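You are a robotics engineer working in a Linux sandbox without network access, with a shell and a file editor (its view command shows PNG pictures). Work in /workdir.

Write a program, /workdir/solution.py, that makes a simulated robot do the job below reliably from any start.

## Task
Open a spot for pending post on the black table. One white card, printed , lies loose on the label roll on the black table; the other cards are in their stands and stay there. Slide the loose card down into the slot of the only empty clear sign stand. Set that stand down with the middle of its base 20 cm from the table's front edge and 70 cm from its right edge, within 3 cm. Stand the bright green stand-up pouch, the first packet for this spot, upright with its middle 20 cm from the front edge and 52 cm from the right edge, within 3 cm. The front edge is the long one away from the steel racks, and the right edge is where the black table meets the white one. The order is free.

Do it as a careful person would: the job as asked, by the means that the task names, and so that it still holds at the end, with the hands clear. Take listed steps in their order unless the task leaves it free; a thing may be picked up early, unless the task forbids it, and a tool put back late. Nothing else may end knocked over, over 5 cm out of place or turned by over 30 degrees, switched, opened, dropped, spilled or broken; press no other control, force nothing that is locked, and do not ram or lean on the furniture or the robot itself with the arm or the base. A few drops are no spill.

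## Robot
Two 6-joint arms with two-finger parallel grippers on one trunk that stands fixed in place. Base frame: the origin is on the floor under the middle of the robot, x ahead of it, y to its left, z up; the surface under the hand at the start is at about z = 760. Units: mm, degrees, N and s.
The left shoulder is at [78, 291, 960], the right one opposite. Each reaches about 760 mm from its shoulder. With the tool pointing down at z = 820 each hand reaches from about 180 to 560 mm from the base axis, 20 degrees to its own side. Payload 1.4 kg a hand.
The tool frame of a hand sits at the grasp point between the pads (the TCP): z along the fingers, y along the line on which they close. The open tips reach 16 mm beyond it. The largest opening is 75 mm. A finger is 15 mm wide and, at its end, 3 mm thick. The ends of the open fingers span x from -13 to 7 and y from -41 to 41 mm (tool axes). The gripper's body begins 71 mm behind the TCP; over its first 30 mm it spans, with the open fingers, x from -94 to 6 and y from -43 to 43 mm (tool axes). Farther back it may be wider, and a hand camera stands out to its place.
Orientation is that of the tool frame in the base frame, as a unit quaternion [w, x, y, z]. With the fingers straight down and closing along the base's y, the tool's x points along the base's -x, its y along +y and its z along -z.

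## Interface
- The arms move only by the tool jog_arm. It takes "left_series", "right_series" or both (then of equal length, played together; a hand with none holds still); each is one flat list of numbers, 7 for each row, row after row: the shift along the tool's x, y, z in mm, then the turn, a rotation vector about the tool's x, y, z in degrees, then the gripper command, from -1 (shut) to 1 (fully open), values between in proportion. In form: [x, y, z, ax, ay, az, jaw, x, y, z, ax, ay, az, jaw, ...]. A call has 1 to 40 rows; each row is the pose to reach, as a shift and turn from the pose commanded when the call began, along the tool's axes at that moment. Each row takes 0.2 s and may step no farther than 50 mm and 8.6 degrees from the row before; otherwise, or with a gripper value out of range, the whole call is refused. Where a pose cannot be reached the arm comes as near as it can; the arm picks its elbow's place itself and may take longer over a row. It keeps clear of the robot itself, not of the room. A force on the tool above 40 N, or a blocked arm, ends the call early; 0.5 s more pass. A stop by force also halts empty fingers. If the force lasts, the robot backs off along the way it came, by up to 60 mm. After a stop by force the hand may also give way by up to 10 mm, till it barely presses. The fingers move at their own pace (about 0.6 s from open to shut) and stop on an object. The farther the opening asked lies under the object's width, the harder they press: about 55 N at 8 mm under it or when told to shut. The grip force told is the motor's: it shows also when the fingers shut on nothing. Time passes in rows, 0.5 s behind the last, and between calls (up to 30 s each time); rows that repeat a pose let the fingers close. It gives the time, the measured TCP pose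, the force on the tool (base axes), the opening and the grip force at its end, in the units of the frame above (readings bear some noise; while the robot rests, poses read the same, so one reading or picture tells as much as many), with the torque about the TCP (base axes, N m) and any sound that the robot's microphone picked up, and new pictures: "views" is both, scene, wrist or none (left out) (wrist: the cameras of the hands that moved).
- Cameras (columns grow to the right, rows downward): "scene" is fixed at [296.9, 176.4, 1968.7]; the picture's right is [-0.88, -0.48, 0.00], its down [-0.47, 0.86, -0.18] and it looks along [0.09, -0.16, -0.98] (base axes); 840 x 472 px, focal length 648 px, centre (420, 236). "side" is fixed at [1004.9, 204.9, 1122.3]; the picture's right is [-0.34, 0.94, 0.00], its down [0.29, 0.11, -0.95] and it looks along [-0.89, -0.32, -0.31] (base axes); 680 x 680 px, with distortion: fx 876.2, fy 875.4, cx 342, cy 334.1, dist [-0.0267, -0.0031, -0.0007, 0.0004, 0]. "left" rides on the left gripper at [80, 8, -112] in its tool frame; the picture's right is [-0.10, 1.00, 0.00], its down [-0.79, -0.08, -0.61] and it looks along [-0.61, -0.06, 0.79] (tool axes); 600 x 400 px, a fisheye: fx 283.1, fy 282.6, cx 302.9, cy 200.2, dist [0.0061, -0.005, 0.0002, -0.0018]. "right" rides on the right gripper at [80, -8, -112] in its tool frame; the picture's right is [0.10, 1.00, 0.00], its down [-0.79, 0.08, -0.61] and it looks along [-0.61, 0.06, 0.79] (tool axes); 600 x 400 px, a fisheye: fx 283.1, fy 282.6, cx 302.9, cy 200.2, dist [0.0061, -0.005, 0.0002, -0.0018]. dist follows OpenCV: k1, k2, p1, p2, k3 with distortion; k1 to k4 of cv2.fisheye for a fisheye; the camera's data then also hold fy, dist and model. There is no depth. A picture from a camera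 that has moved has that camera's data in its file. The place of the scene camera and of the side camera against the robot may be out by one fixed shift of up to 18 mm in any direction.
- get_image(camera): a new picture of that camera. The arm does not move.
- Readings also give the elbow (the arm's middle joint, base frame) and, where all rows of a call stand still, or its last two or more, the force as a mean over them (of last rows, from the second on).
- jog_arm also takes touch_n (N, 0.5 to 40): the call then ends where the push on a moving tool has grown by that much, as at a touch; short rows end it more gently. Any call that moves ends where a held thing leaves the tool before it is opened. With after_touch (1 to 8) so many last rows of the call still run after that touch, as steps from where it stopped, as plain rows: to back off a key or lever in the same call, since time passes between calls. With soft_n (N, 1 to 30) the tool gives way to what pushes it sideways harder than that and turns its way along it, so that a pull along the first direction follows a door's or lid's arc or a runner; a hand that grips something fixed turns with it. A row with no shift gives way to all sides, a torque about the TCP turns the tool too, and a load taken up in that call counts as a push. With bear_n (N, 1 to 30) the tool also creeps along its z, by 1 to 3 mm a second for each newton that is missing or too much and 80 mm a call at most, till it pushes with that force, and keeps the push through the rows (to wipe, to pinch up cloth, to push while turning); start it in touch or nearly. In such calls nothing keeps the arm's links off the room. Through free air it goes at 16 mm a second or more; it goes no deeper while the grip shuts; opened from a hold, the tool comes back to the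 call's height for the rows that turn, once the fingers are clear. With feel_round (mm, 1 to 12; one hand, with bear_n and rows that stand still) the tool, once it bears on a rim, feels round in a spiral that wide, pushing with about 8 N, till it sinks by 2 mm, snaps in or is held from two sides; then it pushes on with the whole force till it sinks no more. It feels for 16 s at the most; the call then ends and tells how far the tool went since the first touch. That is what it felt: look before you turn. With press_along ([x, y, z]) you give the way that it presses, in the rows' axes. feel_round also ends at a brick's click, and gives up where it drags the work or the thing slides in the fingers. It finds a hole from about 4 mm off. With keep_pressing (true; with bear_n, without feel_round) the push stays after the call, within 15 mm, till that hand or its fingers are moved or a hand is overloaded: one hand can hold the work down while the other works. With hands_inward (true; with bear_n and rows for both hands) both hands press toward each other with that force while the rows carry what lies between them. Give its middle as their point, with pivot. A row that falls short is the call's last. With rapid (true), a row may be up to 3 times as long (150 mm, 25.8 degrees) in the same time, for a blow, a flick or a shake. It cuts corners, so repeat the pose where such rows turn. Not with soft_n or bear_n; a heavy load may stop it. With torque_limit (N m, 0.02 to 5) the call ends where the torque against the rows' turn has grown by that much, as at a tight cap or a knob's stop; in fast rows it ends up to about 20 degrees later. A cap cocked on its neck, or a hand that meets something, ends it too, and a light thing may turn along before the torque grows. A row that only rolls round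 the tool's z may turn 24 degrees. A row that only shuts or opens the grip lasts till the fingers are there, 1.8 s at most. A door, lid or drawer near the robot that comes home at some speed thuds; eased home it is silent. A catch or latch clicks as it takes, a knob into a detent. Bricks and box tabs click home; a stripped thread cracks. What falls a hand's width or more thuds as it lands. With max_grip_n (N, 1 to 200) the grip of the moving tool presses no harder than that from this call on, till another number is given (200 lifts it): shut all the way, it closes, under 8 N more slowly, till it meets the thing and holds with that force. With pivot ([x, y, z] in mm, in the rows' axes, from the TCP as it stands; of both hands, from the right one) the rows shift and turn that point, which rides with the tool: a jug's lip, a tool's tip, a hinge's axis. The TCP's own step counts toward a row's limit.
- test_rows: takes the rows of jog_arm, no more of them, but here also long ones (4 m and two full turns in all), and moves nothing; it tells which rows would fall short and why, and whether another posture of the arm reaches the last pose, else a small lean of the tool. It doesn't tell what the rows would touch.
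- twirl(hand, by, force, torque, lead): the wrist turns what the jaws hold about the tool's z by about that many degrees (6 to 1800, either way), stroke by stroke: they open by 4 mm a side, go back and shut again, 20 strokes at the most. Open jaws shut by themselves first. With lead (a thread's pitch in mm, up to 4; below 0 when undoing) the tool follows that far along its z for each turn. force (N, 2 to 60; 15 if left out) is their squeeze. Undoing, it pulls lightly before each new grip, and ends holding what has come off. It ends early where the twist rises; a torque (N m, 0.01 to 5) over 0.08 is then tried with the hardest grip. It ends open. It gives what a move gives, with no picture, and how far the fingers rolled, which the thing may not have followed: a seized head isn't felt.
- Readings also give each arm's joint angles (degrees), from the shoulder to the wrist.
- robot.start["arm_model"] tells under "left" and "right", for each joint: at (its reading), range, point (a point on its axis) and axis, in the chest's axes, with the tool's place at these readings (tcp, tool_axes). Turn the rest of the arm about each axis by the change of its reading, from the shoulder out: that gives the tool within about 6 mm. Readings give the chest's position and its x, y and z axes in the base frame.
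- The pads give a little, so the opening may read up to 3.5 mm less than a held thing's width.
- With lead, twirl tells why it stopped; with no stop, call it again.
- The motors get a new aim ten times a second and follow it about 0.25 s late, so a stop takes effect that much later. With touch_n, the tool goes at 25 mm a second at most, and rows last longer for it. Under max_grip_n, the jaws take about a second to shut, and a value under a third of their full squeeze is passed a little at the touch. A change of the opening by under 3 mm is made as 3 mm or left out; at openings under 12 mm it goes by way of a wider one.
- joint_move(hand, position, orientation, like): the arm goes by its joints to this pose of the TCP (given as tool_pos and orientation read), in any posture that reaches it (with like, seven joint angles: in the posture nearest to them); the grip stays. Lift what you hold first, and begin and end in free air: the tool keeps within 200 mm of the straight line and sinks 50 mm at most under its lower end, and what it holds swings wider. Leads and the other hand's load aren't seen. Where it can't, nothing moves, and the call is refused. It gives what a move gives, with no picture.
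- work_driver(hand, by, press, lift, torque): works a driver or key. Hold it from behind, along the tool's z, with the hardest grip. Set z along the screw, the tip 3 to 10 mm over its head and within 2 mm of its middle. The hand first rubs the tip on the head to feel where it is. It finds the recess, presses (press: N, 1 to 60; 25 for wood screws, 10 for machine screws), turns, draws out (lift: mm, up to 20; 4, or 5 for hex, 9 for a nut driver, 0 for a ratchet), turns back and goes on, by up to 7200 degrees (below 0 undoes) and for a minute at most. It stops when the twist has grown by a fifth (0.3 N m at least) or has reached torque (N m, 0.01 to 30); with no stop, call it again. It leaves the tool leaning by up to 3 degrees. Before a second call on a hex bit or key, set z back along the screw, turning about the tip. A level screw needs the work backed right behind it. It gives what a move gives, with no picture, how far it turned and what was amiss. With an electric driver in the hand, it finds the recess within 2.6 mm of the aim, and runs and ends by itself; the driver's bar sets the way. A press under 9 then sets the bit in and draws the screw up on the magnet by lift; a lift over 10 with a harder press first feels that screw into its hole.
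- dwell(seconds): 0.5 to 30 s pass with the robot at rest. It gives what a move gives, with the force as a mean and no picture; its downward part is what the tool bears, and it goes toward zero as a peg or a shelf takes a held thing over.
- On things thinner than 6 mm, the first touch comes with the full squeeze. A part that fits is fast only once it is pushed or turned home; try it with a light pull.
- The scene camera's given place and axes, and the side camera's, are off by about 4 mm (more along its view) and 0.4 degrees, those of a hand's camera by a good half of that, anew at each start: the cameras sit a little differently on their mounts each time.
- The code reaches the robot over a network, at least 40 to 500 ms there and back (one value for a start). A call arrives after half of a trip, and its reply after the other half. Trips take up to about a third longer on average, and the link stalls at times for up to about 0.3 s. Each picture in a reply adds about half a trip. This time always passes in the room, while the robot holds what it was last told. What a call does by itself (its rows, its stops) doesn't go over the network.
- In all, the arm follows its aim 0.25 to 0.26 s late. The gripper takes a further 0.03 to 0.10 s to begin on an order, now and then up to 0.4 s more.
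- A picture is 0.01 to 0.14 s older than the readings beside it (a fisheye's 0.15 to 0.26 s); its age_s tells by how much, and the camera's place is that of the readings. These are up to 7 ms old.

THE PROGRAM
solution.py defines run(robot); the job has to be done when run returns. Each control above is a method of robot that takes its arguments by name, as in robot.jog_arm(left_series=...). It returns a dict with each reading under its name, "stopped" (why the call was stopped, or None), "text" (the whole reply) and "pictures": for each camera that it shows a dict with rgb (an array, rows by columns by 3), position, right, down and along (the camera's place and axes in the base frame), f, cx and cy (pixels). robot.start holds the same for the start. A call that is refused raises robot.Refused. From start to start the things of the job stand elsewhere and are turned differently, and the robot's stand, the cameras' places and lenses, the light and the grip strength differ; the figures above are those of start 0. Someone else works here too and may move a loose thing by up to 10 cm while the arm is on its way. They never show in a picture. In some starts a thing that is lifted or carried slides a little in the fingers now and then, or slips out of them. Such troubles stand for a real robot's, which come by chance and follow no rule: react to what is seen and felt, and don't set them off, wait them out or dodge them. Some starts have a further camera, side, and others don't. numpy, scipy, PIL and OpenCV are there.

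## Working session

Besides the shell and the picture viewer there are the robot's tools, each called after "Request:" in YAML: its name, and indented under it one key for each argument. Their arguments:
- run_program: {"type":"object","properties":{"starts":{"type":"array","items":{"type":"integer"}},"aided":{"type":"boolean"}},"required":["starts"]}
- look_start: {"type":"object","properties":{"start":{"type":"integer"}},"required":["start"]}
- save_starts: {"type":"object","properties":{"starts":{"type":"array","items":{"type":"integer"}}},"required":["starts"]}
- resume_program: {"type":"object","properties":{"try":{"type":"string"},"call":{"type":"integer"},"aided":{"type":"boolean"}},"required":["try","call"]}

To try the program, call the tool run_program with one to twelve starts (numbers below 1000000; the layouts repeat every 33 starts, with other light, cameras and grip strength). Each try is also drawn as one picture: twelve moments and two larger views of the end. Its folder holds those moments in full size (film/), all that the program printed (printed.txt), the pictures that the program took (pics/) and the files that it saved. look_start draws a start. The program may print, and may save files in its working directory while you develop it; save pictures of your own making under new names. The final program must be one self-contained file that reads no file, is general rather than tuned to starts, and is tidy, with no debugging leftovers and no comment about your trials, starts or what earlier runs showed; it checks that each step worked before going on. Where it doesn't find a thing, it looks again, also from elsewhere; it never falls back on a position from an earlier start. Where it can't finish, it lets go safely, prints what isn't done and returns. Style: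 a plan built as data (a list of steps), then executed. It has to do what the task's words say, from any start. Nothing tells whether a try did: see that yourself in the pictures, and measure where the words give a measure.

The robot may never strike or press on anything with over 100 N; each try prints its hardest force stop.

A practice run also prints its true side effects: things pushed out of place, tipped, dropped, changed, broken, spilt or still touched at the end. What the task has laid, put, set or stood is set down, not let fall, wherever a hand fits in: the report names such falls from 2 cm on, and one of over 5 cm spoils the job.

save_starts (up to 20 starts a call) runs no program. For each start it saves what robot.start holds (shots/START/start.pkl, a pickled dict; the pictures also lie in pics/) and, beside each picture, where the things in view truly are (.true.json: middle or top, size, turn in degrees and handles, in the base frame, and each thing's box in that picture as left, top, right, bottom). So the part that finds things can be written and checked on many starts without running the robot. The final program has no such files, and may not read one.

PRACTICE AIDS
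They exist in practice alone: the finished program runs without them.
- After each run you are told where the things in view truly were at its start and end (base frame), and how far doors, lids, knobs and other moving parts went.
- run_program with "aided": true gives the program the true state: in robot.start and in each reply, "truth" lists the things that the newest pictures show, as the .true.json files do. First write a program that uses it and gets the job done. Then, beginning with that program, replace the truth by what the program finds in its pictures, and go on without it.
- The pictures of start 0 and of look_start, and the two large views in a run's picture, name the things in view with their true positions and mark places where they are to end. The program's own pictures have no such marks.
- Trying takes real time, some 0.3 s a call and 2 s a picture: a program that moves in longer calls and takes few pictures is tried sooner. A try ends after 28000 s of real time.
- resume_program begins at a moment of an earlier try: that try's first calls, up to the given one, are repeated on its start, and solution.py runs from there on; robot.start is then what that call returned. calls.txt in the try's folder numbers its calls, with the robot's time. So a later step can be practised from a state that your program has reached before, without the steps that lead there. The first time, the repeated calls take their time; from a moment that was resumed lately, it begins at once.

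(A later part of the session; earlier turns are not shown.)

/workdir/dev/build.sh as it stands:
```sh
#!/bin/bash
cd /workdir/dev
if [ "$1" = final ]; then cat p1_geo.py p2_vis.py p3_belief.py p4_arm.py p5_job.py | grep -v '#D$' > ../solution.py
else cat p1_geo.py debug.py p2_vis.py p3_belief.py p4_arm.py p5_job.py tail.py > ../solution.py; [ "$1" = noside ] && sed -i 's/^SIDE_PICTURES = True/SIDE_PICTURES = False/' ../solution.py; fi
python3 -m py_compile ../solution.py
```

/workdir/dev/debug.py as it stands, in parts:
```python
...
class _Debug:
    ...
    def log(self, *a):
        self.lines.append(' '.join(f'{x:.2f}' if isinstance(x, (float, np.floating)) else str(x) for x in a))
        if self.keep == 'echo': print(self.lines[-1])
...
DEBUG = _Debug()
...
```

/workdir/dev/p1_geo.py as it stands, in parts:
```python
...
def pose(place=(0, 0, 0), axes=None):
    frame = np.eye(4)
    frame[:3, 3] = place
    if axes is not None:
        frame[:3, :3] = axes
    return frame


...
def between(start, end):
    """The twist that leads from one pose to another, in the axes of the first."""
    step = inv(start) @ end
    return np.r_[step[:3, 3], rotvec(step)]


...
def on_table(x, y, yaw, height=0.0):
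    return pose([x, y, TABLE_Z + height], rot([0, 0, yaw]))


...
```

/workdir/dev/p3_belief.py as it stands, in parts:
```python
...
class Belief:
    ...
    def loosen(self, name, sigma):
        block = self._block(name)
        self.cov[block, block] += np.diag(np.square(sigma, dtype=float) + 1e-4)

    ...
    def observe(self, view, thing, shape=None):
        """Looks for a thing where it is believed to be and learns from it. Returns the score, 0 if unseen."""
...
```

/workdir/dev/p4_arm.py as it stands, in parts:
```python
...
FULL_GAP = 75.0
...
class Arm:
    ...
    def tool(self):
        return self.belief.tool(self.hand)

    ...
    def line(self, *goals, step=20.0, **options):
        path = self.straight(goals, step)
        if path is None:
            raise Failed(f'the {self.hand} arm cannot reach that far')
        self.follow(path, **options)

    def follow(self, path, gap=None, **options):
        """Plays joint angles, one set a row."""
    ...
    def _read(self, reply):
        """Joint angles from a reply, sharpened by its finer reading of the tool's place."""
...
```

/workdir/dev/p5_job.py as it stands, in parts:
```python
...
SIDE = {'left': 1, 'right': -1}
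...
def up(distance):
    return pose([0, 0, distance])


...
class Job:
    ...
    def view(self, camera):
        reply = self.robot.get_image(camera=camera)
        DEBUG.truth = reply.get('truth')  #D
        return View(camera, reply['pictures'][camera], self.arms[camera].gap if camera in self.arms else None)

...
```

```bash
cd /workdir; cat dev/p4_arm.py; cat dev/p5_job.py
```

```text
# ---------------------------------------------------------------- moving an arm

FULL_GAP = 75.0
BACKLASH = 0.15  # of the first joint, to either side


def read_pose(reply, hand):
    w, x, y, z = reply[hand + '_orientation']
    return pose(reply[hand + '_tool_pos'], Rotation.from_quat([x, y, z, w]).as_matrix())


class Arm:
    """Sends paths to one arm. Each joint is commanded ahead of its aim by the lag that friction gives it."""

    def __init__(self, robot, belief, hand):
        self.robot, self.belief, self.hand, self.chain = robot, belief, hand, belief.chains[hand]
        self.aim = belief.angles[hand]
        self.command = None
        self.gap = self.asked_gap = robot.start[hand + '_finger_gap']
        self.sense, self.bias = np.zeros(6), np.zeros(6)
        self.band = np.array([0.27, 0.45, 0.35, 0.2, 0.25, 0.25])

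    @property
    def angles(self):
        return self.belief.angles[self.hand]

    @property
    def tool(self):
        return self.belief.tool(self.hand)

    def tool_at(self, angles):
        return self.chain.forward(angles + self.belief.offset(self.hand))

    def solve(self, goal, near=None):
        return self.chain.inverse(goal, self.aim if near is None else near, self.belief.offset(self.hand))

    def straight(self, goals, step=20.0, start=None):
        """Joint angles along straight lines through tool poses, or None if they leave the arm's reach."""
        path = [self.aim if start is None else start]
        here = self.tool_at(path[0])
        for goal in goals:
            way = between(here, goal)
            count = int(max(norm(way[:3]) / step, norm(way[3:]) / min(5.0, step))) + 1
            for share in np.arange(1, count + 1) / count:
                path.append(self.solve(here @ twist(share * way), path[-1]))
                if path[-1] is None:
                    return None
            here = goal
        return path[1:]

    def swing(self, postures):
        """Joint angles along straight lines in joint space."""
        path = [self.aim]
        for posture in postures:
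            probes = [self.chain.forward(angles) for angles in np.linspace(path[-1], posture, 9)]
            ways = np.array([between(a, b) for a, b in zip(probes, probes[1:])])
            rows = max(8 * norm(ways[:, :3]).max() / 32, 8 * norm(ways[:, 3:]).max() / 6,
                       np.abs(posture - path[-1]).max() / 9)
            path.extend(np.linspace(path[-1], posture, int(rows) + 2)[1:])
        return path[1:]

    def line(self, *goals, step=20.0, **options):
        path = self.straight(goals, step)
        if path is None:
            raise Failed(f'the {self.hand} arm cannot reach that far')
        self.follow(path, **options)

    def follow(self, path, gap=None, **options):
        """Plays joint angles, one set a row."""
        if self.command is None:
            self._anchor()
        self.asked_gap = self.asked_gap if gap is None else gap
        for first in range(0, len(path), 40):
            before, sense, rows, base = self.angles, self.sense, [], inv(self.command)
            turning = self.aim
            for angles in path[first:first + 40]:
                change = angles - turning
                moving = (np.abs(change) > 0.04) | (change * sense > 0)
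                sense, turning = np.where(moving, np.sign(change), sense), np.where(moving, angles, turning)
                command = self.chain.forward(angles + self.bias + self.band * sense)
                step = base @ command
                rows += [*step[:3, 3], *rotvec(step), 2 * self.asked_gap / FULL_GAP - 1]
            series = {self.hand + '_series': [round(float(value), 4) for value in rows]}
            reply = self.robot.jog_arm(**series, **options)
            self.aim, self.command, self.sense = angles, command, sense
            self._read(reply)
            DEBUG.log('  ', self.hand[0], 't', reply['t'], 'n', len(rows) // 7, 'at', self.tool[:3, 3].round(1), 'err', (self.tool[:3, 3] - self.tool_at(self.aim)[:3, 3]).round(1), 'dq', self.angles - self.aim, 'F', reply[self.hand + '_contact_force'], 'gap', self.gap, reply[self.hand + '_grip_force'], reply['stopped'] or '', [l for l in reply['text'].split('\n') if 'sound' in l or 'short' in l] or '')  #D
            if reply['stopped'] or np.abs(self.aim - self.angles).max() > 3.5:
                self.aim, self.command = self.angles, None
                raise Failed(f'the {self.hand} arm stopped: {reply["stopped"] or "it fell short of its path"}')
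            lag = np.clip(self.aim - self.angles, -0.4, 0.4) * (np.abs(self.angles - before) > 0.25)
            self.bias = np.clip(self.bias + 0.45 * lag, -0.9, 0.9)
            self.band = np.clip(self.band + 0.25 * lag * sense, 0.05, 0.9)

    def grip(self, gap, **options):
        self.follow([self.aim] * 3, gap=gap, **options)

    def settle(self, goal, point=(0, 0, 0), within=0.8):
        """Trims the joints until a point of the tool frame rests where the goal pose has it."""
        for _ in range(4):
            if norm(apply(self.tool, point) - apply(goal, point)) < within:
                break
            target = self.solve(goal)
            if target is None:
                break
            self.aim = np.where(np.abs(target - self.angles) > 0.04, self.angles, target)
            self.follow(np.linspace(self.aim, target, 4)[1:])

    def _anchor(self):
        """Rows count from the pose last commanded, so make that pose known."""
        self.aim = np.clip(self.angles, self.chain.low, self.chain.high)
        command = self.chain.forward(self.aim)
        x, y, z, w = Rotation.from_matrix(command[:3, :3]).as_quat().tolist()
        self._read(self.robot.joint_move(hand=self.hand, position=command[:3, 3].tolist(), orientation=[w, x, y, z]))
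        self.command = command

    def _read(self, reply):
        """Joint angles from a reply, sharpened by its finer reading of the tool's place."""
        angles = np.array(reply[self.hand + '_joint angles'])[JOINTS]
        tool, points, axes = self.chain.links(angles)
        slope = np.cross(axes, tool[:3, 3] - points).T * np.radians(1)
        miss = reply[self.hand + '_tool_pos'] - tool[:3, 3]
        angles = angles + slope.T @ np.linalg.solve(slope @ slope.T + 5 * np.eye(3), miss)
        angles[0] = np.clip(self.aim[0], angles[0] - BACKLASH, angles[0] + BACKLASH) if abs(
            angles[0] - self.angles[0]) < BACKLASH else angles[0] - BACKLASH * self.sense[0]
        self.gap = reply[self.hand + '_finger_gap']
        self.belief.moved(self.hand, angles)


# ---------------------------------------------------------------- keeping clear of things

def box(xs, ys, zs):
    """A box as its middle and its half sizes."""
    limits = np.array([xs, ys, zs], float)
    return limits.mean(1), np.ptp(limits, axis=1) / 2


BOXES = {
    'stand': [box((-88, 88), (-52, 52), (0, 4)), box((36, 88), (-52, 52), (0, 60))],
    'pouch': [box((-50, 50), (-half, half), (0, top)) for half, top in ((27, 45), (20, 90), (12, 140))],
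    'roll': [box((-36, 36), (-18, 18), (0, 67)), box((-18, 18), (-36, 36), (0, 67)),
             box((-29, 29), (-29, 29), (0, 67))],
    'card': [box((-34, 34), (-45, 45), (-1, 1))],
}


def skin(thing):
    """Points all over a thing, in its own frame."""
    return np.vstack([middle + half * corners(*[np.linspace(-1, 1, int(size // 12) + 2) for size in half])
                      for middle, half in BOXES[thing]])


def distance_to(thing, place, points):
    """Distances of points from a thing; below zero inside it."""
    local = apply(inv(place), points)
    beyond = np.array([np.abs(local - middle) - half for middle, half in BOXES[thing]])
    return (norm(np.maximum(beyond, 0)) + np.minimum(beyond.max(-1), 0)).min(0)


def arm_balls(arm, angles, gap):
    """Middles and radii of balls that cover the hand, its camera and the forearm."""
    tool, joints, axes = arm.chain.links(angles + arm.belief.offset(arm.hand))
    finger = np.array([[-2, 2, 11, 6], [0, 4, -10, 7], [-16, 4, -10, 7], [-2, 8, -35, 10], [-38, 6, -35, 10],
                       [-6, 11, -60, 13], [-44, 11, -60, 13], [-82, 11, -60, 13]]) + [0, gap / 2, 0, 0]
    body = [[x, y, -82, 16] for x in (-8, -44, -80) for y in (-30, 0, 30)]
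    rest = [[-44, 0, -120, 33], [-44, 0, -165, 33], [15, 0, -115, 14], [45, 0, -115, 14], [88, 0, -120, 26]]
    hand = np.vstack([finger, finger * [1, -1, 1, 1], body, rest])
    links = np.vstack([joints[4] + 25 * unit(joints[4] - joints[5]), np.linspace(joints[3], joints[2], 6)])
    return np.vstack([apply(tool, hand[:, :3]), links]), np.r_[hand[:, 3], np.full(len(links), 37.0)]


# ---------------------------------------------------------------- the job

FINGERTIP = 16.0
POINTING_DOWN = turn(y=180)
# Tool axes for pinching a sheet whose x runs away from the hand and whose z is its face, camera outermost.
PINCH = {'left': pose(axes=[[0, 0, 1], [1, 0, 0], [0, 1, 0]]), 'right': pose(axes=[[0, 0, 1], [-1, 0, 0], [0, -1, 0]])}
SIDE = {'left': 1, 'right': -1}
OTHER = {'left': 'right', 'right': 'left'}

Grasp = namedtuple('Grasp', 'hand frame gap force')


def back(distance):
    return pose([0, 0, -distance])


def up(distance):
    return pose([0, 0, distance])


def stand_grasps():
    """Pinches of the panel between its rails, best first."""
    for hand in ('left', 'right'):
        for swing in (0, 15, -15, 30, -30):
            frame = MOUTH @ pose([12, 10 * SIDE[hand], -1.5]) @ turn(z=-swing * SIDE[hand]) @ PINCH[hand]
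            yield Grasp(hand, frame, 36.0, 200)


def pouch_grasps():
    """Gentle grips across the pouch just under its seam, best first."""
    for hand in ('right', 'left'):
        for lean in (20, 35, 5, 50, -10, -25):
            for flip in (0, 180):
                yield Grasp(hand, up(POUCH_HEIGHT - 24) @ turn(z=flip) @ turn(y=180 - lean), 66.0, 12)


GRASPS = {'stand': stand_grasps, 'pouch': pouch_grasps}


class Job:
    def __init__(self, robot):
        self.robot = robot
        self.belief = Belief(robot.start)
        self.arms = {hand: Arm(robot, self.belief, hand) for hand in MOUNTS}

    # ---- looking

    def view(self, camera):
        reply = self.robot.get_image(camera=camera)
        DEBUG.truth = reply.get('truth')  #D
        return View(camera, reply['pictures'][camera], self.arms[camera].gap if camera in self.arms else None)

    def find(self, view, thing):
        """Whether a picture shows a thing, where it was or anywhere else."""
        found = (thing in self.belief.values and self.belief.observe(view, thing)) or self.belief.discover(view, thing)
        DEBUG.seen(self, view, thing, found)  #D
        return found > 0

    def goal(self, thing):
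        return apply(self.belief['table'], [*GOALS[thing], 0])

    def miss(self, thing):
        return norm(self.belief[thing][:2, 3] - self.goal(thing)[:2])

    # ---- moving about

    def clearance(self, arm, angles, gap=None, skip=()):
        """The least distance of an arm, and of what it holds, from the other arm, the things and the table."""
        belief = self.belief
        points, radii = arm_balls(arm, angles, arm.gap if gap is None else gap)
        known = [thing for thing in BOXES if thing in belief.values]
        for thing in known:
            if belief.holder[thing] == arm.hand:
                load = apply(arm.tool_at(angles) @ belief.values[thing], skin(thing))
                points, radii = np.vstack([points, load]), np.r_[radii, np.zeros(len(load))]
        other = self.arms[OTHER[arm.hand]]
        middles, sizes = arm_balls(other, other.angles, other.gap)
        distances = [points[:, 2] - TABLE_Z, (norm(points[:, None] - middles) - sizes).min(1) - 10]
        distances += [distance_to(thing, belief[thing], points) for thing in known
                      if thing not in skip and belief.holder[thing] != arm.hand]
        return (np.min(distances, 0) - radii).min()

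    def travel(self, arm, posture, gap=None):
        """Swings an arm to a posture, raising it at the shoulder as far as it takes to pass over things."""
        wide = max(arm.gap, gap or 0)
        need = min(30.0, self.clearance(arm, arm.aim, wide) - 3, self.clearance(arm, posture, wide) - 3)
        raise_by = -np.eye(6)[1]
        for first, last in sorted(itertools.product((0, 10, 20, 32), repeat=2), key=sum):
            stops = [angles + lift * raise_by for angles, lift in ((arm.aim, first), (posture, last)) if lift]
            path = arm.swing([*stops, posture])
            if all(self.clearance(arm, angles, wide) >= need for angles in path):
                arm.follow(path, gap=gap)
                return
        raise Failed(f'no clear way for the {arm.hand} arm')

    def park(self, hand):
        arm = self.arms[hand]
        posture = arm.solve(pose([260, 450 * SIDE[hand], TABLE_Z + 240]) @ POINTING_DOWN, arm.chain.at)
        if np.abs(posture - arm.angles).max() > 4:
            self.travel(arm, posture, gap=FULL_GAP)

    def watch(self, arm, target, eye):
        """Brings a hand's camera as near to a place as it can get, looking at a target past the fingers."""
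        def faults(angles):
            camera = arm.tool_at(angles) @ MOUNTS[arm.hand]
            bearing = unit(apply(inv(camera), target)) - unit([0, -0.42, 1])
            return np.r_[(camera[:3, 3] - eye) / 25, bearing[:2] * [4, 25], (angles - arm.chain.at) / 90,
                         max(0.0, 40 - self.clearance(arm, angles)) / 3]

        starts = [np.array([30, 60, 50, pitch, 90, roll], float) for pitch in (0, 50) for roll in (-80, 0, 80)]
        best = min((least_squares(faults, start, bounds=(arm.chain.low, arm.chain.high), max_nfev=25)
                    for start in starts), key=lambda result: result.cost)
        DEBUG.log('watch', best.x, best.cost, (arm.tool_at(best.x) @ MOUNTS[arm.hand])[:3, 3] - target)  #D
        self.travel(arm, best.x)

    # ---- steps

    def survey(self):
        for hand in self.arms:
            self.park(hand)
        scene, right = self.view('scene'), self.view('right')
        for thing in ('card', 'stand', 'pouch'):
            self.find(scene, thing)
        for thing in ('card', 'pouch'):
            self.belief.observe(right, thing)
        self.find(right, 'table')
        self.belief.observe(scene, 'table')
        x, y, _ = apply(self.belief['card'], [-10, 0, 0])
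        self.belief.reset('roll', on_table(x, y, 0), (2, 2, 0, 0, 0, 0))

    def choose_grasp(self, thing, target):
        """The first grasp that an arm can take and carry to the target with room to spare, else the roomiest."""
        options = []
        for grasp in GRASPS[thing]():
            arm = self.arms[grasp.hand]
            postures = [arm.solve(up(lift) @ place @ grasp.frame @ back(away), arm.chain.at)
                        for place in (self.belief[thing], target) for lift, away in ((-3, -3), (25, 0), (0, 75))]
            if all(posture is not None for posture in postures):
                room = min(self.clearance(arm, posture, grasp.gap, skip=[thing]) for posture in postures)
                options.append((min(room, 10), -len(options), grasp))
                if room >= 10:
                    break
        if not options or max(options)[0] < 0:
            raise Failed(f'no way to grasp the {thing}')
        return max(options)[2]

    def carry_route(self, thing, target):
        """Poses that take a thing round the others just over the table or, failing that, over them."""
        start = self.belief[thing]
        others = [other for other in BOXES if other != thing and other in self.belief.values]
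        ends = np.array([[*place[:2, 3], heading(place)] for place in (start, target)])
        surface = skin(thing)

        def room(spots):
            points = np.array([apply(on_table(*spot, 12), surface) for spot in spots])
            return np.min([distance_to(other, self.belief[other], points).min() for other in others])

        need = min(18.0, room(ends) - 2)
        routes = [ends]
        for axis, line in itertools.product((0, 1), range(-200, 201, 20)):
            bends = ends.copy()
            bends[:, axis] = ends[0, axis] + line
            routes.append(np.array([ends[0], *bends, ends[1]]))
        for route in sorted(routes, key=lambda spots: norm(np.diff(spots[:, :2], axis=0)).sum()):
            if room(np.vstack([np.linspace(a, b, 14) for a, b in zip(route, route[1:])])) >= need:
                return [on_table(*spot, 12) for spot in route]
        return [on_table(*spot, POUCH_HEIGHT + 25 if thing == 'stand' else ROLL_HEIGHT + 25) for spot in ends]

    def place(self, thing):
        belief = self.belief
        x, y, _ = self.goal(thing)
        target = on_table(x, y, heading(belief['table']))
        grasp = self.choose_grasp(thing, target)
        arm = self.arms[grasp.hand]
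        self.travel(arm, arm.solve(belief[thing] @ grasp.frame @ back(70), arm.chain.at), gap=grasp.gap)
        for away in (48, 0):
            if not self.find(self.view(arm.hand), thing):
                raise Failed(f'lost sight of the {thing}')
            arm.line(belief[thing] @ grasp.frame @ back(away), step=12)
        arm.grip(0.0, max_grip_n=grasp.force)
        route = self.carry_route(thing, target)
        held = inv(arm.tool) @ belief[thing]
        belief.reset(thing, held, (3, 3, 2, 2, 2, 3), arm.hand)
        arm.line(route[0] @ inv(held), step=5)
        DEBUG.log('held', belief.observe(self.view(arm.hand), thing), between(held, belief.values[thing]))  #D
        DEBUG.side(self)  #D
        arm.line(*[place @ inv(belief.values[thing]) for place in route])
        DEBUG.log('held', belief.observe(self.view(arm.hand), thing), between(held, belief.values[thing]))  #D
        arm.line(up(-1) @ target @ inv(belief.values[thing]), step=4)
        arm.grip(grasp.gap)
        belief.reset(thing, target, (5, 5, 0, 0, 0, 3))
        arm.line(arm.tool_at(arm.aim) @ back(60), step=15)
        self.find(self.view(arm.hand), thing)
        self.park(arm.hand)
        self.find(self.view('scene'), thing)
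        DEBUG.log('miss', thing, self.miss(thing))  #D

    def take_card(self):
        belief, arm = self.belief, self.arms['left']
        self.find(self.view('scene'), 'card')
        for dip in range(0, 20, 2):
            frame = pose([-23, 41, 1 + 75 * np.sin(np.radians(dip))]) @ turn(z=-10) @ turn(y=dip) @ PINCH['left'] @ back(FINGERTIP)
            if all(arm.solve(up(-3) @ belief['card'] @ frame @ back(away) @ turn(x=-1), np.array([40, 50, 120, -70, 90, -90.])) is not None for away in (0, 25)):
                break
        DEBUG.log('dip', dip)  #D
        self.travel(arm, arm.solve(up(70) @ belief['card'] @ frame @ back(45), np.array([40, 50, 120, -70, 90, -90.])), gap=24)
        self.find(self.view('left'), 'card')
        DEBUG.side(self)  #D
        arm.line(up(30) @ belief['card'] @ frame @ back(25), step=12)
        DEBUG.log('card', belief.observe(self.view('left'), 'card'))
        arm.line(belief['card'] @ frame @ back(22), step=8)
        arm.settle(belief['card'] @ frame @ back(22))
        self.view('left')
        DEBUG.side(self)  #D
        arm.line(belief['card'] @ frame, step=4)
        arm.settle(belief['card'] @ frame)
        self.view('left'); self.view('scene')
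        DEBUG.side(self)  #D
        arm.grip(0.0, max_grip_n=200)
        DEBUG.side(self)  #D
        belief.reset('card', inv(pose([-23, 41, 0]) @ turn(z=-10) @ PINCH['left'] @ back(FINGERTIP)), (2, 2, .5, .5, .5, 3), 'left')
        arm.line(up(40) @ arm.tool, step=8)
        self.view('left'); self.view('scene')
        DEBUG.side(self)  #D
        corner = pose([34, 45, 0])
        at = lambda s, u, n, a: belief['stand'] @ MOUTH @ pose([s, u, n]) @ turn(z=-a) @ inv(corner) @ inv(belief.values['card'])
        self.travel(arm, arm.solve(at(-25, 34, 12, 12)))
        self.find(self.view('left'), 'stand')
        mouth = (belief['stand'] @ MOUTH)[:3, 3]
        self.watch(self.arms['right'], mouth + [-10, 0, 10], mouth + [50, -90, 170])
        self.find(self.view('right'), 'stand'); self.view('scene')
        DEBUG.side(self)  #D
        arm.line(at(-6, 34, 4, 12), step=4)
        self.find(self.view('left'), 'stand'); self.find(self.view('right'), 'stand'); self.view('scene')
        DEBUG.side(self)  #D


def run(robot):
    job = Job(robot)
    job.survey()
    job.place('stand')
    job.place('pouch')
    job.take_card()
```

```bash
cd /workdir; cat dev/debug.py dev/tail.py dev/lib.py dev/pics.py dev/t9.py
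```

```text
import pickle as _pickle, os as _os, time as _time
np.set_printoptions(precision=2, suppress=True, linewidth=170)
class _Debug:
    fits = []; keep = False; lines = []
    def fit(self, view, thing, fit):
        if self.keep: self.fits.append((view, thing, fit, getattr(view, 'last', None) if fit.count else None))
        self.last = (thing, view.camera, round(fit.score, 2), fit.count)
    def log(self, *a):
        self.lines.append(' '.join(f'{x:.2f}' if isinstance(x, (float, np.floating)) else str(x) for x in a))
        if self.keep == 'echo': print(self.lines[-1])
    def draw(self, view, sc=1, best=True):
        im = (255 * (view.rgb[:, :, ::-1] / 255.) ** .7).astype(np.uint8)
        im = cv2.resize(im, None, fx=sc, fy=sc, interpolation=cv2.INTER_CUBIC)
        cs, _ = cv2.findContours((view.clear > .5).astype(np.uint8), cv2.RETR_LIST, cv2.CHAIN_APPROX_NONE)
        cv2.drawContours(im, [(c * sc).astype(np.int32) for c in cs], -1, (255, 120, 0), 1)
        top = {}
        for v, thing, fit, last in self.fits:
            if v is view and last is not None and (thing not in top or fit.score >= top[thing][0].score): top[thing] = (fit, last)
        for k, (thing, (fit, (px, n, sh, found, inl, state))) in enumerate(top.items()):
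            good = np.zeros(len(px), bool); good[np.flatnonzero(found)[inl]] = True
            for p, g in zip(px, good): cv2.circle(im, tuple(int(x) for x in ((p + .5) * sc - .5) * 16), 16 if sc > 1 else 10, (0, 255, 0) if g else (0, 0, 255), -1, cv2.LINE_AA, 4)
            cv2.putText(im, f'{thing} {fit.score:.2f} n{norm(state):.1f}', (5, 36 + 16 * k), 0, .5, (0, 255, 255), 1)
        return im
DEBUG = _Debug()
_NAMES = {'stand': 'pending sign stand', 'pouch': 'green stand-up pouch', 'card': 'status card', 'roll': 'label roll', 'table': 'black table'}
def _true(thing):
    c = [t for t in (DEBUG.truth or []) if t['name'] == _NAMES[thing] and (thing != 'card' or t['centre'][0] < 700)]
    return (c[0]['centre'], c[0]['yaw'], c[0]['tilt']) if c else ''
def _seen(job, view, thing, score):
    b = job.belief
    DEBUG.log('see', view.camera, thing, float(score), *((b[thing][:3, 3].round(1), heading(b[thing])) if thing in b.values else ()), _true(thing))
def _side(job):
    if SIDE_PICTURES:
        DEBUG.truth = job.robot.get_image(camera='side').get('truth'); DEBUG.log('side', *[f'{t} {_true(t)}' for t in ('card', 'stand', 'pouch', 'roll')] if DEBUG.truth else ())
DEBUG.seen, DEBUG.side, DEBUG.truth = _seen, _side, None
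SIDE_PICTURES = True
class _Rec:
    def __init__(s, robot): s._r = robot; s.start = robot.start; s.Refused = robot.Refused; s.calls = []
    def __getattr__(s, name):
        def call(**kw):
            try: r = getattr(s._r, name)(**kw)
            except s.Refused as e:
                s.calls.append((name, kw, str(e))); DEBUG.log('REFUSED', name, e); raise
            s.calls.append((name, kw, r))
            if name == 'get_image': DEBUG.log(f'[{len(s.calls)}] {kw["camera"]}')
            return r
        return call
_run = run
def run(robot):
    import traceback
    rec = _Rec(robot)
    try: _run(rec)
    except Exception: DEBUG.log(traceback.format_exc()); print('CRASH', traceback.format_exc()[-300:])
    open('log.txt', 'w').write('\n'.join(DEBUG.lines) + '\n'); _pickle.dump((robot.start, rec.calls), open('rec.pkl', 'wb'))
import os
_here=os.path.dirname(os.path.abspath(__file__))
for _f in ('p1_geo','debug','p2_vis','p3_belief','p4_arm','p5_job'):
    if os.path.exists(f'{_here}/{_f}.py'): exec(compile(open(f'{_here}/{_f}.py').read(),_f+'.py','exec'))
import pickle,json,glob,sys,time
def montage(ims,nc,f='/tmp/m.png',sc=1):
    H=max(i.shape[0] for i in ims);W=max(i.shape[1] for i in ims)
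    ims=[np.pad(i,((0,H-i.shape[0]),(0,W-i.shape[1]),(0,0))) for i in ims]
    while len(ims)%nc: ims.append(ims[0]*0)
    m=np.vstack([np.hstack(ims[i:i+nc]) for i in range(0,len(ims),nc)])
    cv2.imwrite(f,m if sc==1 else cv2.resize(m,None,fx=sc,fy=sc,interpolation=cv2.INTER_AREA))
def label(im,t):
    im=np.ascontiguousarray(im); cv2.putText(im,str(t),(5,18),0,.6,(0,255,255),2); return im
def truth0(s):
    T={}
    for f in glob.glob(f'{_here}/../shots/{s%33}/pics/*.true.json'):
        for t in json.load(open(f))['things']:
            if t.get('tilt')==0: T[t['name']]=np.array(t['centre'])
    return {'table':T['black table'][:2]-[439,1070],'stand':T['pending sign stand'][:2],'card':T['label roll'][:2]+[10,0],'pouch':T['green stand-up pouch'][:2],'roll':T['label roll'][:2]}
# pics.py RUN ncols scale idx[:cx:cy:w:h] ...   (idx = call number as in log.txt, or a camera name for all)
from lib import *
st,calls=pickle.load(open(f'/workdir/runs/{sys.argv[1]}/rec.pkl','rb')); nc=int(sys.argv[2]); sc=float(sys.argv[3]); ims=[]
args=[]
for a in sys.argv[4:]:
    p=a.split(':')
    args+=[[str(i+1)]+p[1:] for i,c in enumerate(calls) if c[0]=='get_image' and c[1]['camera']==p[0]] if p[0].isalpha() else [p]
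for p in args:
    i,*box=map(int,p); n,kw,r=calls[i-1]; im=r['pictures'][kw['camera']]['rgb'][:,:,::-1].copy()
    if box: im=cv2.getRectSubPix(im,(box[2]+1,box[3]+1),(box[0],box[1]))
    im=(255*(im/255.)**.7).astype(np.uint8); ims.append(label(cv2.resize(im,None,fx=sc,fy=sc,interpolation=cv2.INTER_CUBIC if sc>1 else cv2.INTER_AREA),i))
montage(ims,nc)
from lib import *
DEBUG.keep=True; ims=[]
for s in map(int,sys.argv[1:]):
    d=pickle.load(open(f'../shots/{s}/start.pkl','rb')); B=Belief(d); T=truth0(s); v=View('scene',d['pictures']['scene']); o=[]; t=time.time(); DEBUG.fits=[]
    def rep(n,sc): o.append(f'{n[:2]} {sc:.2f}'+(f'{B[n][0,3]-T[n][0]:4.0f}{B[n][1,3]-T[n][1]:4.0f}{heading(B[n]):3.0f}' if sc else ' '*11))
    for n in ('card','stand','pouch'): rep(n,B.discover(v,n))
    B.observe(v,'card'); sw=v.last[5][6]*.4
    r=View('right',d['pictures']['right'],75)
    for n in ('card','stand','pouch'):
        if n in B.values: o.append(f'{B.observe(r,n):.2f}')
    rep('table',B.discover(r,'table'))
    if 'table' in B.values: B.observe(v,'table'); o.append(str((B['table'][:2,3]-T['table']-B['card'][:2,3]+T['card']).round(0)))
    print(f'{s:2d}','|'.join(o),f'sw{sw:.2f} {time.time()-t:.0f}s'); ims.append(label(DEBUG.draw(r),s))
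montage(ims[:6],3)
```

```bash
cd /workdir; cat runs/005_start0/log.txt | cut -c1-230; cd dev; python3 pics.py 005_start0 3 0.8 left; nproc; free -g
```

```text
   l t 4.10 n 11 at [259.6 450.3 998.9] err [-0.4  0.3 -1.1] dq [ 0.25 -0.02  0.33 -0.27  0.6   0.29] F [-1.6, -1.9, -3.2] gap 75.00 0.10  
   r t 8.50 n 11 at [ 258.7 -452.   999.4] err [-1.3 -2.  -0.6] dq [-0.1   0.19  0.03 -0.    0.7   0.18] F [5.2, -2.6, 2.2] gap 75.00 0.00  
[5] scene
[6] right
see scene card 0.82 [ 511.4 -110.6  827.5] 0.01 ([510.0, -120.0, 828.0], 90.0, 0)
see scene stand 0.98 [415.7  67.1 760. ] 0.03 ([413.0, 58.0, 786.0], 90.0, 0)
see scene pouch 0.98 [392.9 -95.4 760. ] -0.93 ([391.0, -104.0, 830.0], -90.0, 0)
see right table 0.85 [ 285.7 -536.4  760. ] -0.30 ([729.0, 530.0, 380.0], -90.0, 0)
   l t 16.50 n 19 at [424.2 107.9 848. ] err [-0.4  1.3 -1.2] dq [-0.12  0.07  0.07  0.16  0.01 -0.22] F [-1.5, 0.5, 3.3] gap 36.00 0.10  
[8] left
see left stand 0.99 [389.8   5.7 760. ] -1.41 ([389.0, 7.0, 786.0], 88.0, 0)
   l t 20.10 n 6 at [416.1  39.7 833.7] err [-0.7  0.6 -0.5] dq [-0.1  -0.07  0.18 -0.03 -0.26  0.03] F [-2.0, 3.2, -0.2] gap 36.00 0.00  
[10] left
see left stand 0.96 [388.8   4.4 760. ] -1.98 ([389.0, 7.0, 786.0], 88.0, 0)
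   l t 22.50 n 4 at [440.   12.7 802.1] err [-0.7  0.4  0.3] dq [-0.03 -0.19  0.07  0.28 -0.16 -0.06] F [-2.4, 3.8, 2.1] gap 36.00 0.10  
   l t 24.00 n 3 at [440.7  11.3 801.4] err [ 0.  -1.1 -0.4] dq [ 0.09  0.16 -0.17 -0.03  0.02  0.24] F [-1.7, 3.1, 2.1] gap 2.40 54.50  
   l t 25.60 n 3 at [437.2  13.5 805.1] err [-3.5  2.2 -8.4] dq [0.11 0.85 0.03 0.53 0.1  0.  ] F [0.9, 0.7, -3.5] gap 2.40 54.90  
[14] left
held 0.99 [-0.06 -0.9   0.24 -0.08  0.1  -0.13]
[15] side
side card ([510.0, -120.0, 828.0], 90.0, 0) stand ([385.0, 9.0, 790.0], 88.0, 2) pouch ([391.0, -104.0, 830.0], -90.0, 0) roll ([500.0, -120.0, 793.0], -90.0, 0)
   l t 30.20 n 11 at [536.8 174.3 810.7] err [-1.4  1.3 -2.6] dq [ 0.05  0.16  0.13  0.19  0.47 -0.1 ] F [-3.6, -0.3, -0.3] gap 2.40 54.90  
[17] left
held 0.00 [-0.06 -0.9   0.24 -0.08  0.1  -0.13]
   l t 32.60 n 4 at [539.3 172.  804.7] err [ 1.  -1.   4.4] dq [-0.14 -0.52 -0.03  0.09 -0.64  0.01] F [-0.8, -0.7, 3.1] gap 2.40 55.30  
   l t 34.20 n 3 at [538.1 172.4 800.9] err [-0.1 -0.6  0.6] dq [-0.15 -0.05  0.05 -0.07 -0.63 -0.18] F [0.0, -0.5, 2.1] gap 36.40 0.10  
   l t 36.10 n 5 at [509.  203.3 844.2] err [2.8 0.3 3. ] dq [ 0.03 -0.14 -0.09 -0.61  0.34  0.29] F [4.3, -2.0, -2.2] gap 36.40 0.00  
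[21] left
see left stand 0.97 [489.8 161.8 760. ] 0.56 ([490.0, 165.0, 786.0], 92.0, 0)
   l t 41.50 n 19 at [ 261.   451.2 1000.6] err [1.2 0.8 1. ] dq [-0.15 -0.08 -0.22 -0.14 -0.28 -0.34] F [1.7, 2.3, 0.6] gap 75.00 0.00  
[23] scene
see scene stand 0.96 [490.3 164.9 760. ] 1.30 ([490.0, 165.0, 786.0], 92.0, 0)
miss stand 5.14
   r t 46.40 n 16 at [ 364.4 -104.5  941. ] err [-1.8  0.6 -0.7] dq [ 0.1  -0.18  0.36 -0.1  -0.28  0.14] F [-1.6, -0.8, 2.0] gap 66.00 0.10  
[25] right
see right pouch 0.98 [ 388.6 -104.5  760. ] 0.08 ([391.0, -104.0, 830.0], -90.0, 0)
   r t 48.40 n 2 at [ 372.  -103.1  923.5] err [-0.5  1.1  2.3] dq [ 0.17 -0.19 -0.27  0.32 -0.04 -0.07] F [0.6, 0.8, 1.7] gap 66.00 0.10  
[27] right
see right pouch 0.95 [ 388.5 -104.2  760. ] 0.18 ([391.0, -104.0, 830.0], -90.0, 0)
   r t 51.00 n 5 at [ 388.4 -103.3  876.8] err [-0.4  0.5  0.7] dq [ 0.17 -0.23  0.19 -0.13  0.21  0.19] F [-1.9, -1.2, 2.3] gap 66.00 0.00  
   r t 52.60 n 3 at [ 388.1 -104.2  872.3] err [-0.6 -0.5 -3.8] dq [-0.06  0.48  0.17 -0.26 -0.18 -0.31] F [0.7, 1.3, 1.4] gap 51.10 0.10  
   r t 53.90 n 2 at [ 387.6 -104.8  882.6] err [-0.6 -0.6 -1.7] dq [ 0.    0.19  0.11 -0.01  0.1   0.1 ] F [-3.1, -2.3, -1.0] gap 30.10 0.10  
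[31] right
held 0.80 [-0.13  1.37 -0.83  0.74 -0.13  1.37]
[32] side
Traceback (most recent call last):
  File "solution.py", line 1144, in run
    try: _run(rec)
         ~~~~^^^^^
  File "solution.py", line 1127, in run
    job.place('pouch')
    ~~~~~~~~~^^^^^^^^^
  File "solution.py", line 1071, in place
    DEBUG.side(self)  #D
    ~~~~~~~~~~^^^^^^
  File "solution.py", line 149, in _side
    DEBUG.truth = job.robot.get_image(camera='side').get('truth'); DEBUG.log('side', *[f'{t} {_true(t)}' for t in ('card', 'stand', 'pouch', 'roll')] if DEBUG.truth else ())
                                                                                              ~~~~~^^^
  File "solution.py", line 143, in _true
    return (c[0]['centre'], c[0]['yaw'], c[0]['tilt']) if c else ''
                            ~~~~^^^^^^^
KeyError: 'yaw'

2
               total        used        free      shared  buff/cache   available
Mem:               3           0           3           0           0           3
Swap:              0           0           0
```

View /tmp/m.png

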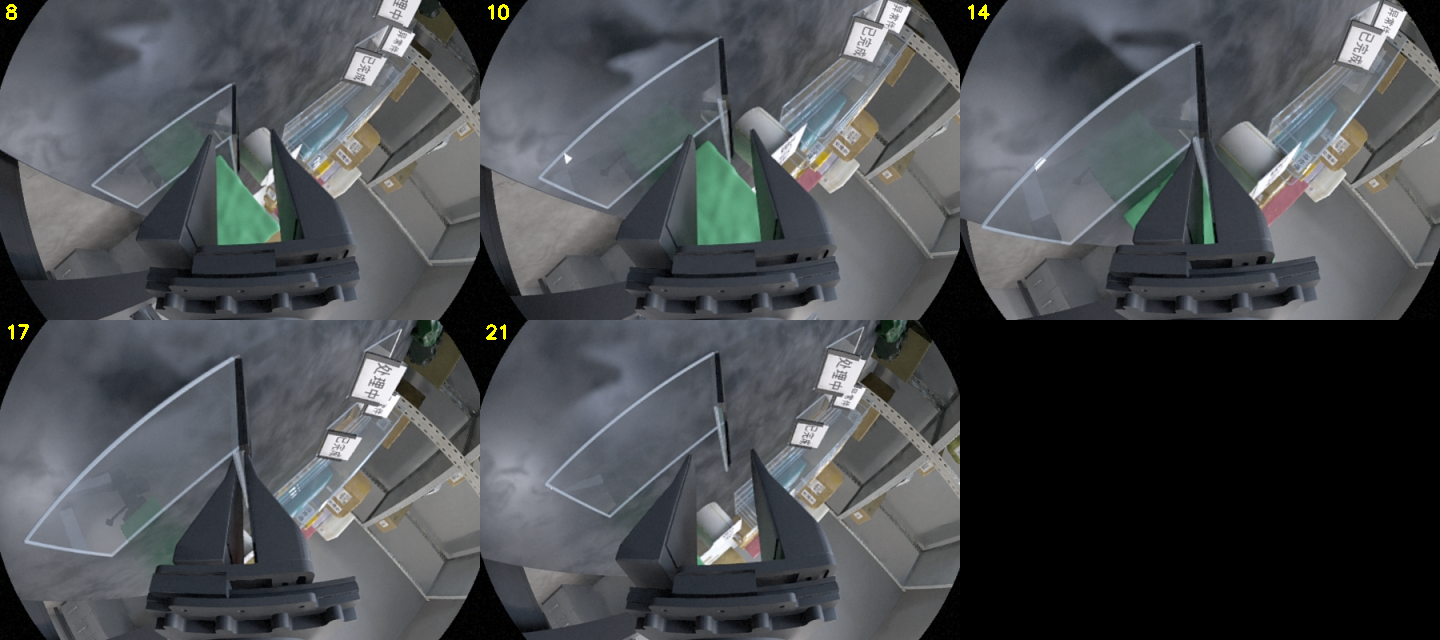

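View /workdir/start0/pics/000_side.png

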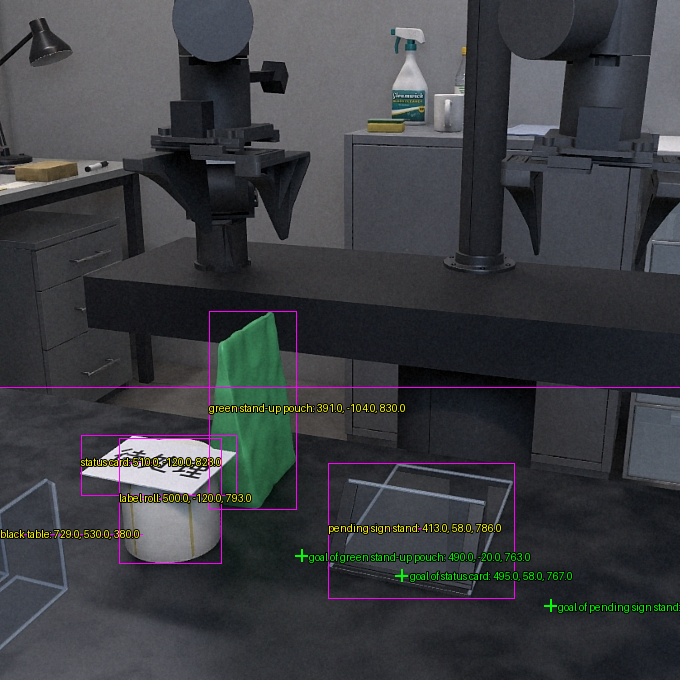

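View /workdir/start0/pics/000_scene.png

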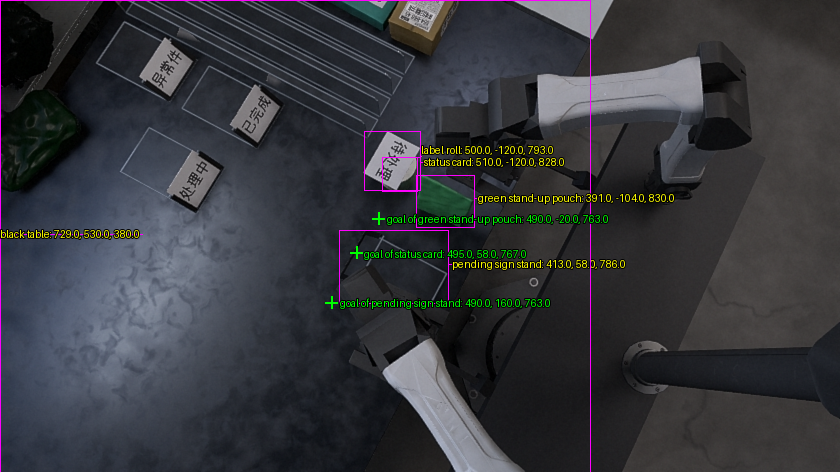

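```bash
cd /workdir/dev; python3 - <<'E'
import re
s=open('debug.py').read()
s=s.replace("(c[0]['centre'], c[0]['yaw'], c[0]['tilt'])","(c[0]['centre'], c[0].get('yaw'), c[0].get('tilt'))")
open('debug.py','w').write(s)
s=open('p4_arm.py').read()
s=s.replace('''        self.follow([self.aim] * 3, gap=gap, **options)
''','''        """Opens or shuts the fingers and waits till they stand still."""
        self.asked_gap = gap
        for _ in range(4):
            before = self.gap
            reply = self.robot.jog_arm(**{self.hand + '_series': [0.0] * 6 + [2 * gap / FULL_GAP - 1]}, **options)
            self._read(reply)
            DEBUG.log('   grip', self.hand[0], 't', reply['t'], self.tool[:3, 3].round(1), self.gap, reply[self.hand + '_grip_force'], reply['stopped'] or '')  #D
            if min(abs(self.gap - before), abs(self.gap - gap)) < 1.5:
                break
''')
open('p4_arm.py','w').write(s)
s=open('p5_job.py').read()
s=s.replace("pose([12, 10 * SIDE[hand], -1.5])","pose([12, 5 * SIDE[hand], -1.5])").replace("on_table(*spot, 12)","on_table(*spot, CARRY_HEIGHT)").replace("FINGERTIP = 16.0\n","FINGERTIP = 16.0\nCARRY_HEIGHT = 22.0\n")
s=s.replace("""        DEBUG.log('held', belief.observe(self.view(arm.hand), thing), between(held, belief.values[thing]))  #D
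        arm.line(up(-1)""","""        belief.loosen(thing, (3, 3, 2, 2, 2, 3))
        DEBUG.log('held', belief.observe(self.view(arm.hand), thing), between(held, belief.values[thing]))  #D
        arm.line(up(-1)""")
s=s.replace("DEBUG.log('card', belief.observe(self.view('left'), 'card'))\n","DEBUG.log('card', belief.observe(self.view('left'), 'card'))  #D\n")
open('p5_job.py','w').write(s)
E
./build.sh
```

```text
(no output)
```

Request:
run_program:
  starts: [0]
  aided: true

```text
start 0: the program ran to its end; ended at 125 s after 74 calls; force stops 0; side effects: card pending is still touched; picture: runs/006_start0/film.png
truly, at the start (base frame, mm): status card middle [510.0, -120.0, 828.0], turned 90.0 degrees; pending sign stand slot top [495.0, 58.0, 767.0], turned 90.0 degrees; pending sign stand middle [413.0, 58.0, 786.0], turned 90.0 degrees; black table middle [729.0, 530.0, 380.0], turned -90.0 degrees; green stand-up pouch middle [391.0, -104.0, 830.0], turned -90.0 degrees; label roll middle [500.0, -120.0, 793.0], turned -90.0 degrees
truly, at the end (base frame, mm): status card middle [504.0, 161.0, 852.0], turned 83.0 degrees; pending sign stand slot top [570.0, 164.0, 767.0], turned 90.0 degrees; pending sign stand middle [487.0, 164.0, 786.0], turned 90.0 degrees; black table middle [729.0, 530.0, 380.0], turned -90.0 degrees; green stand-up pouch middle [481.0, -21.0, 828.0]; status card middle [788.0, -85.0, 793.0], turned -90.0 degrees; status card middle [823.0, 80.0, 793.0], turned -90.0 degrees; done sign stand middle [849.0, -85.0, 786.0], turned -90.0 degrees; label roll middle [500.0, -120.0, 793.0], turned -90.0 degrees; in-progress sign stand middle [884.0, 80.0, 786.0], turned -90.0 degrees; spare lane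 divider middle [865.0, -175.0, 805.0], turned -90.0 degrees; spare lane divider middle [865.0, -225.0, 805.0], turned -90.0 degrees; status card middle [988.0, -85.0, 793.0], turned -90.0 degrees; spare lane divider middle [865.0, -275.0, 805.0], turned -90.0 degrees
```

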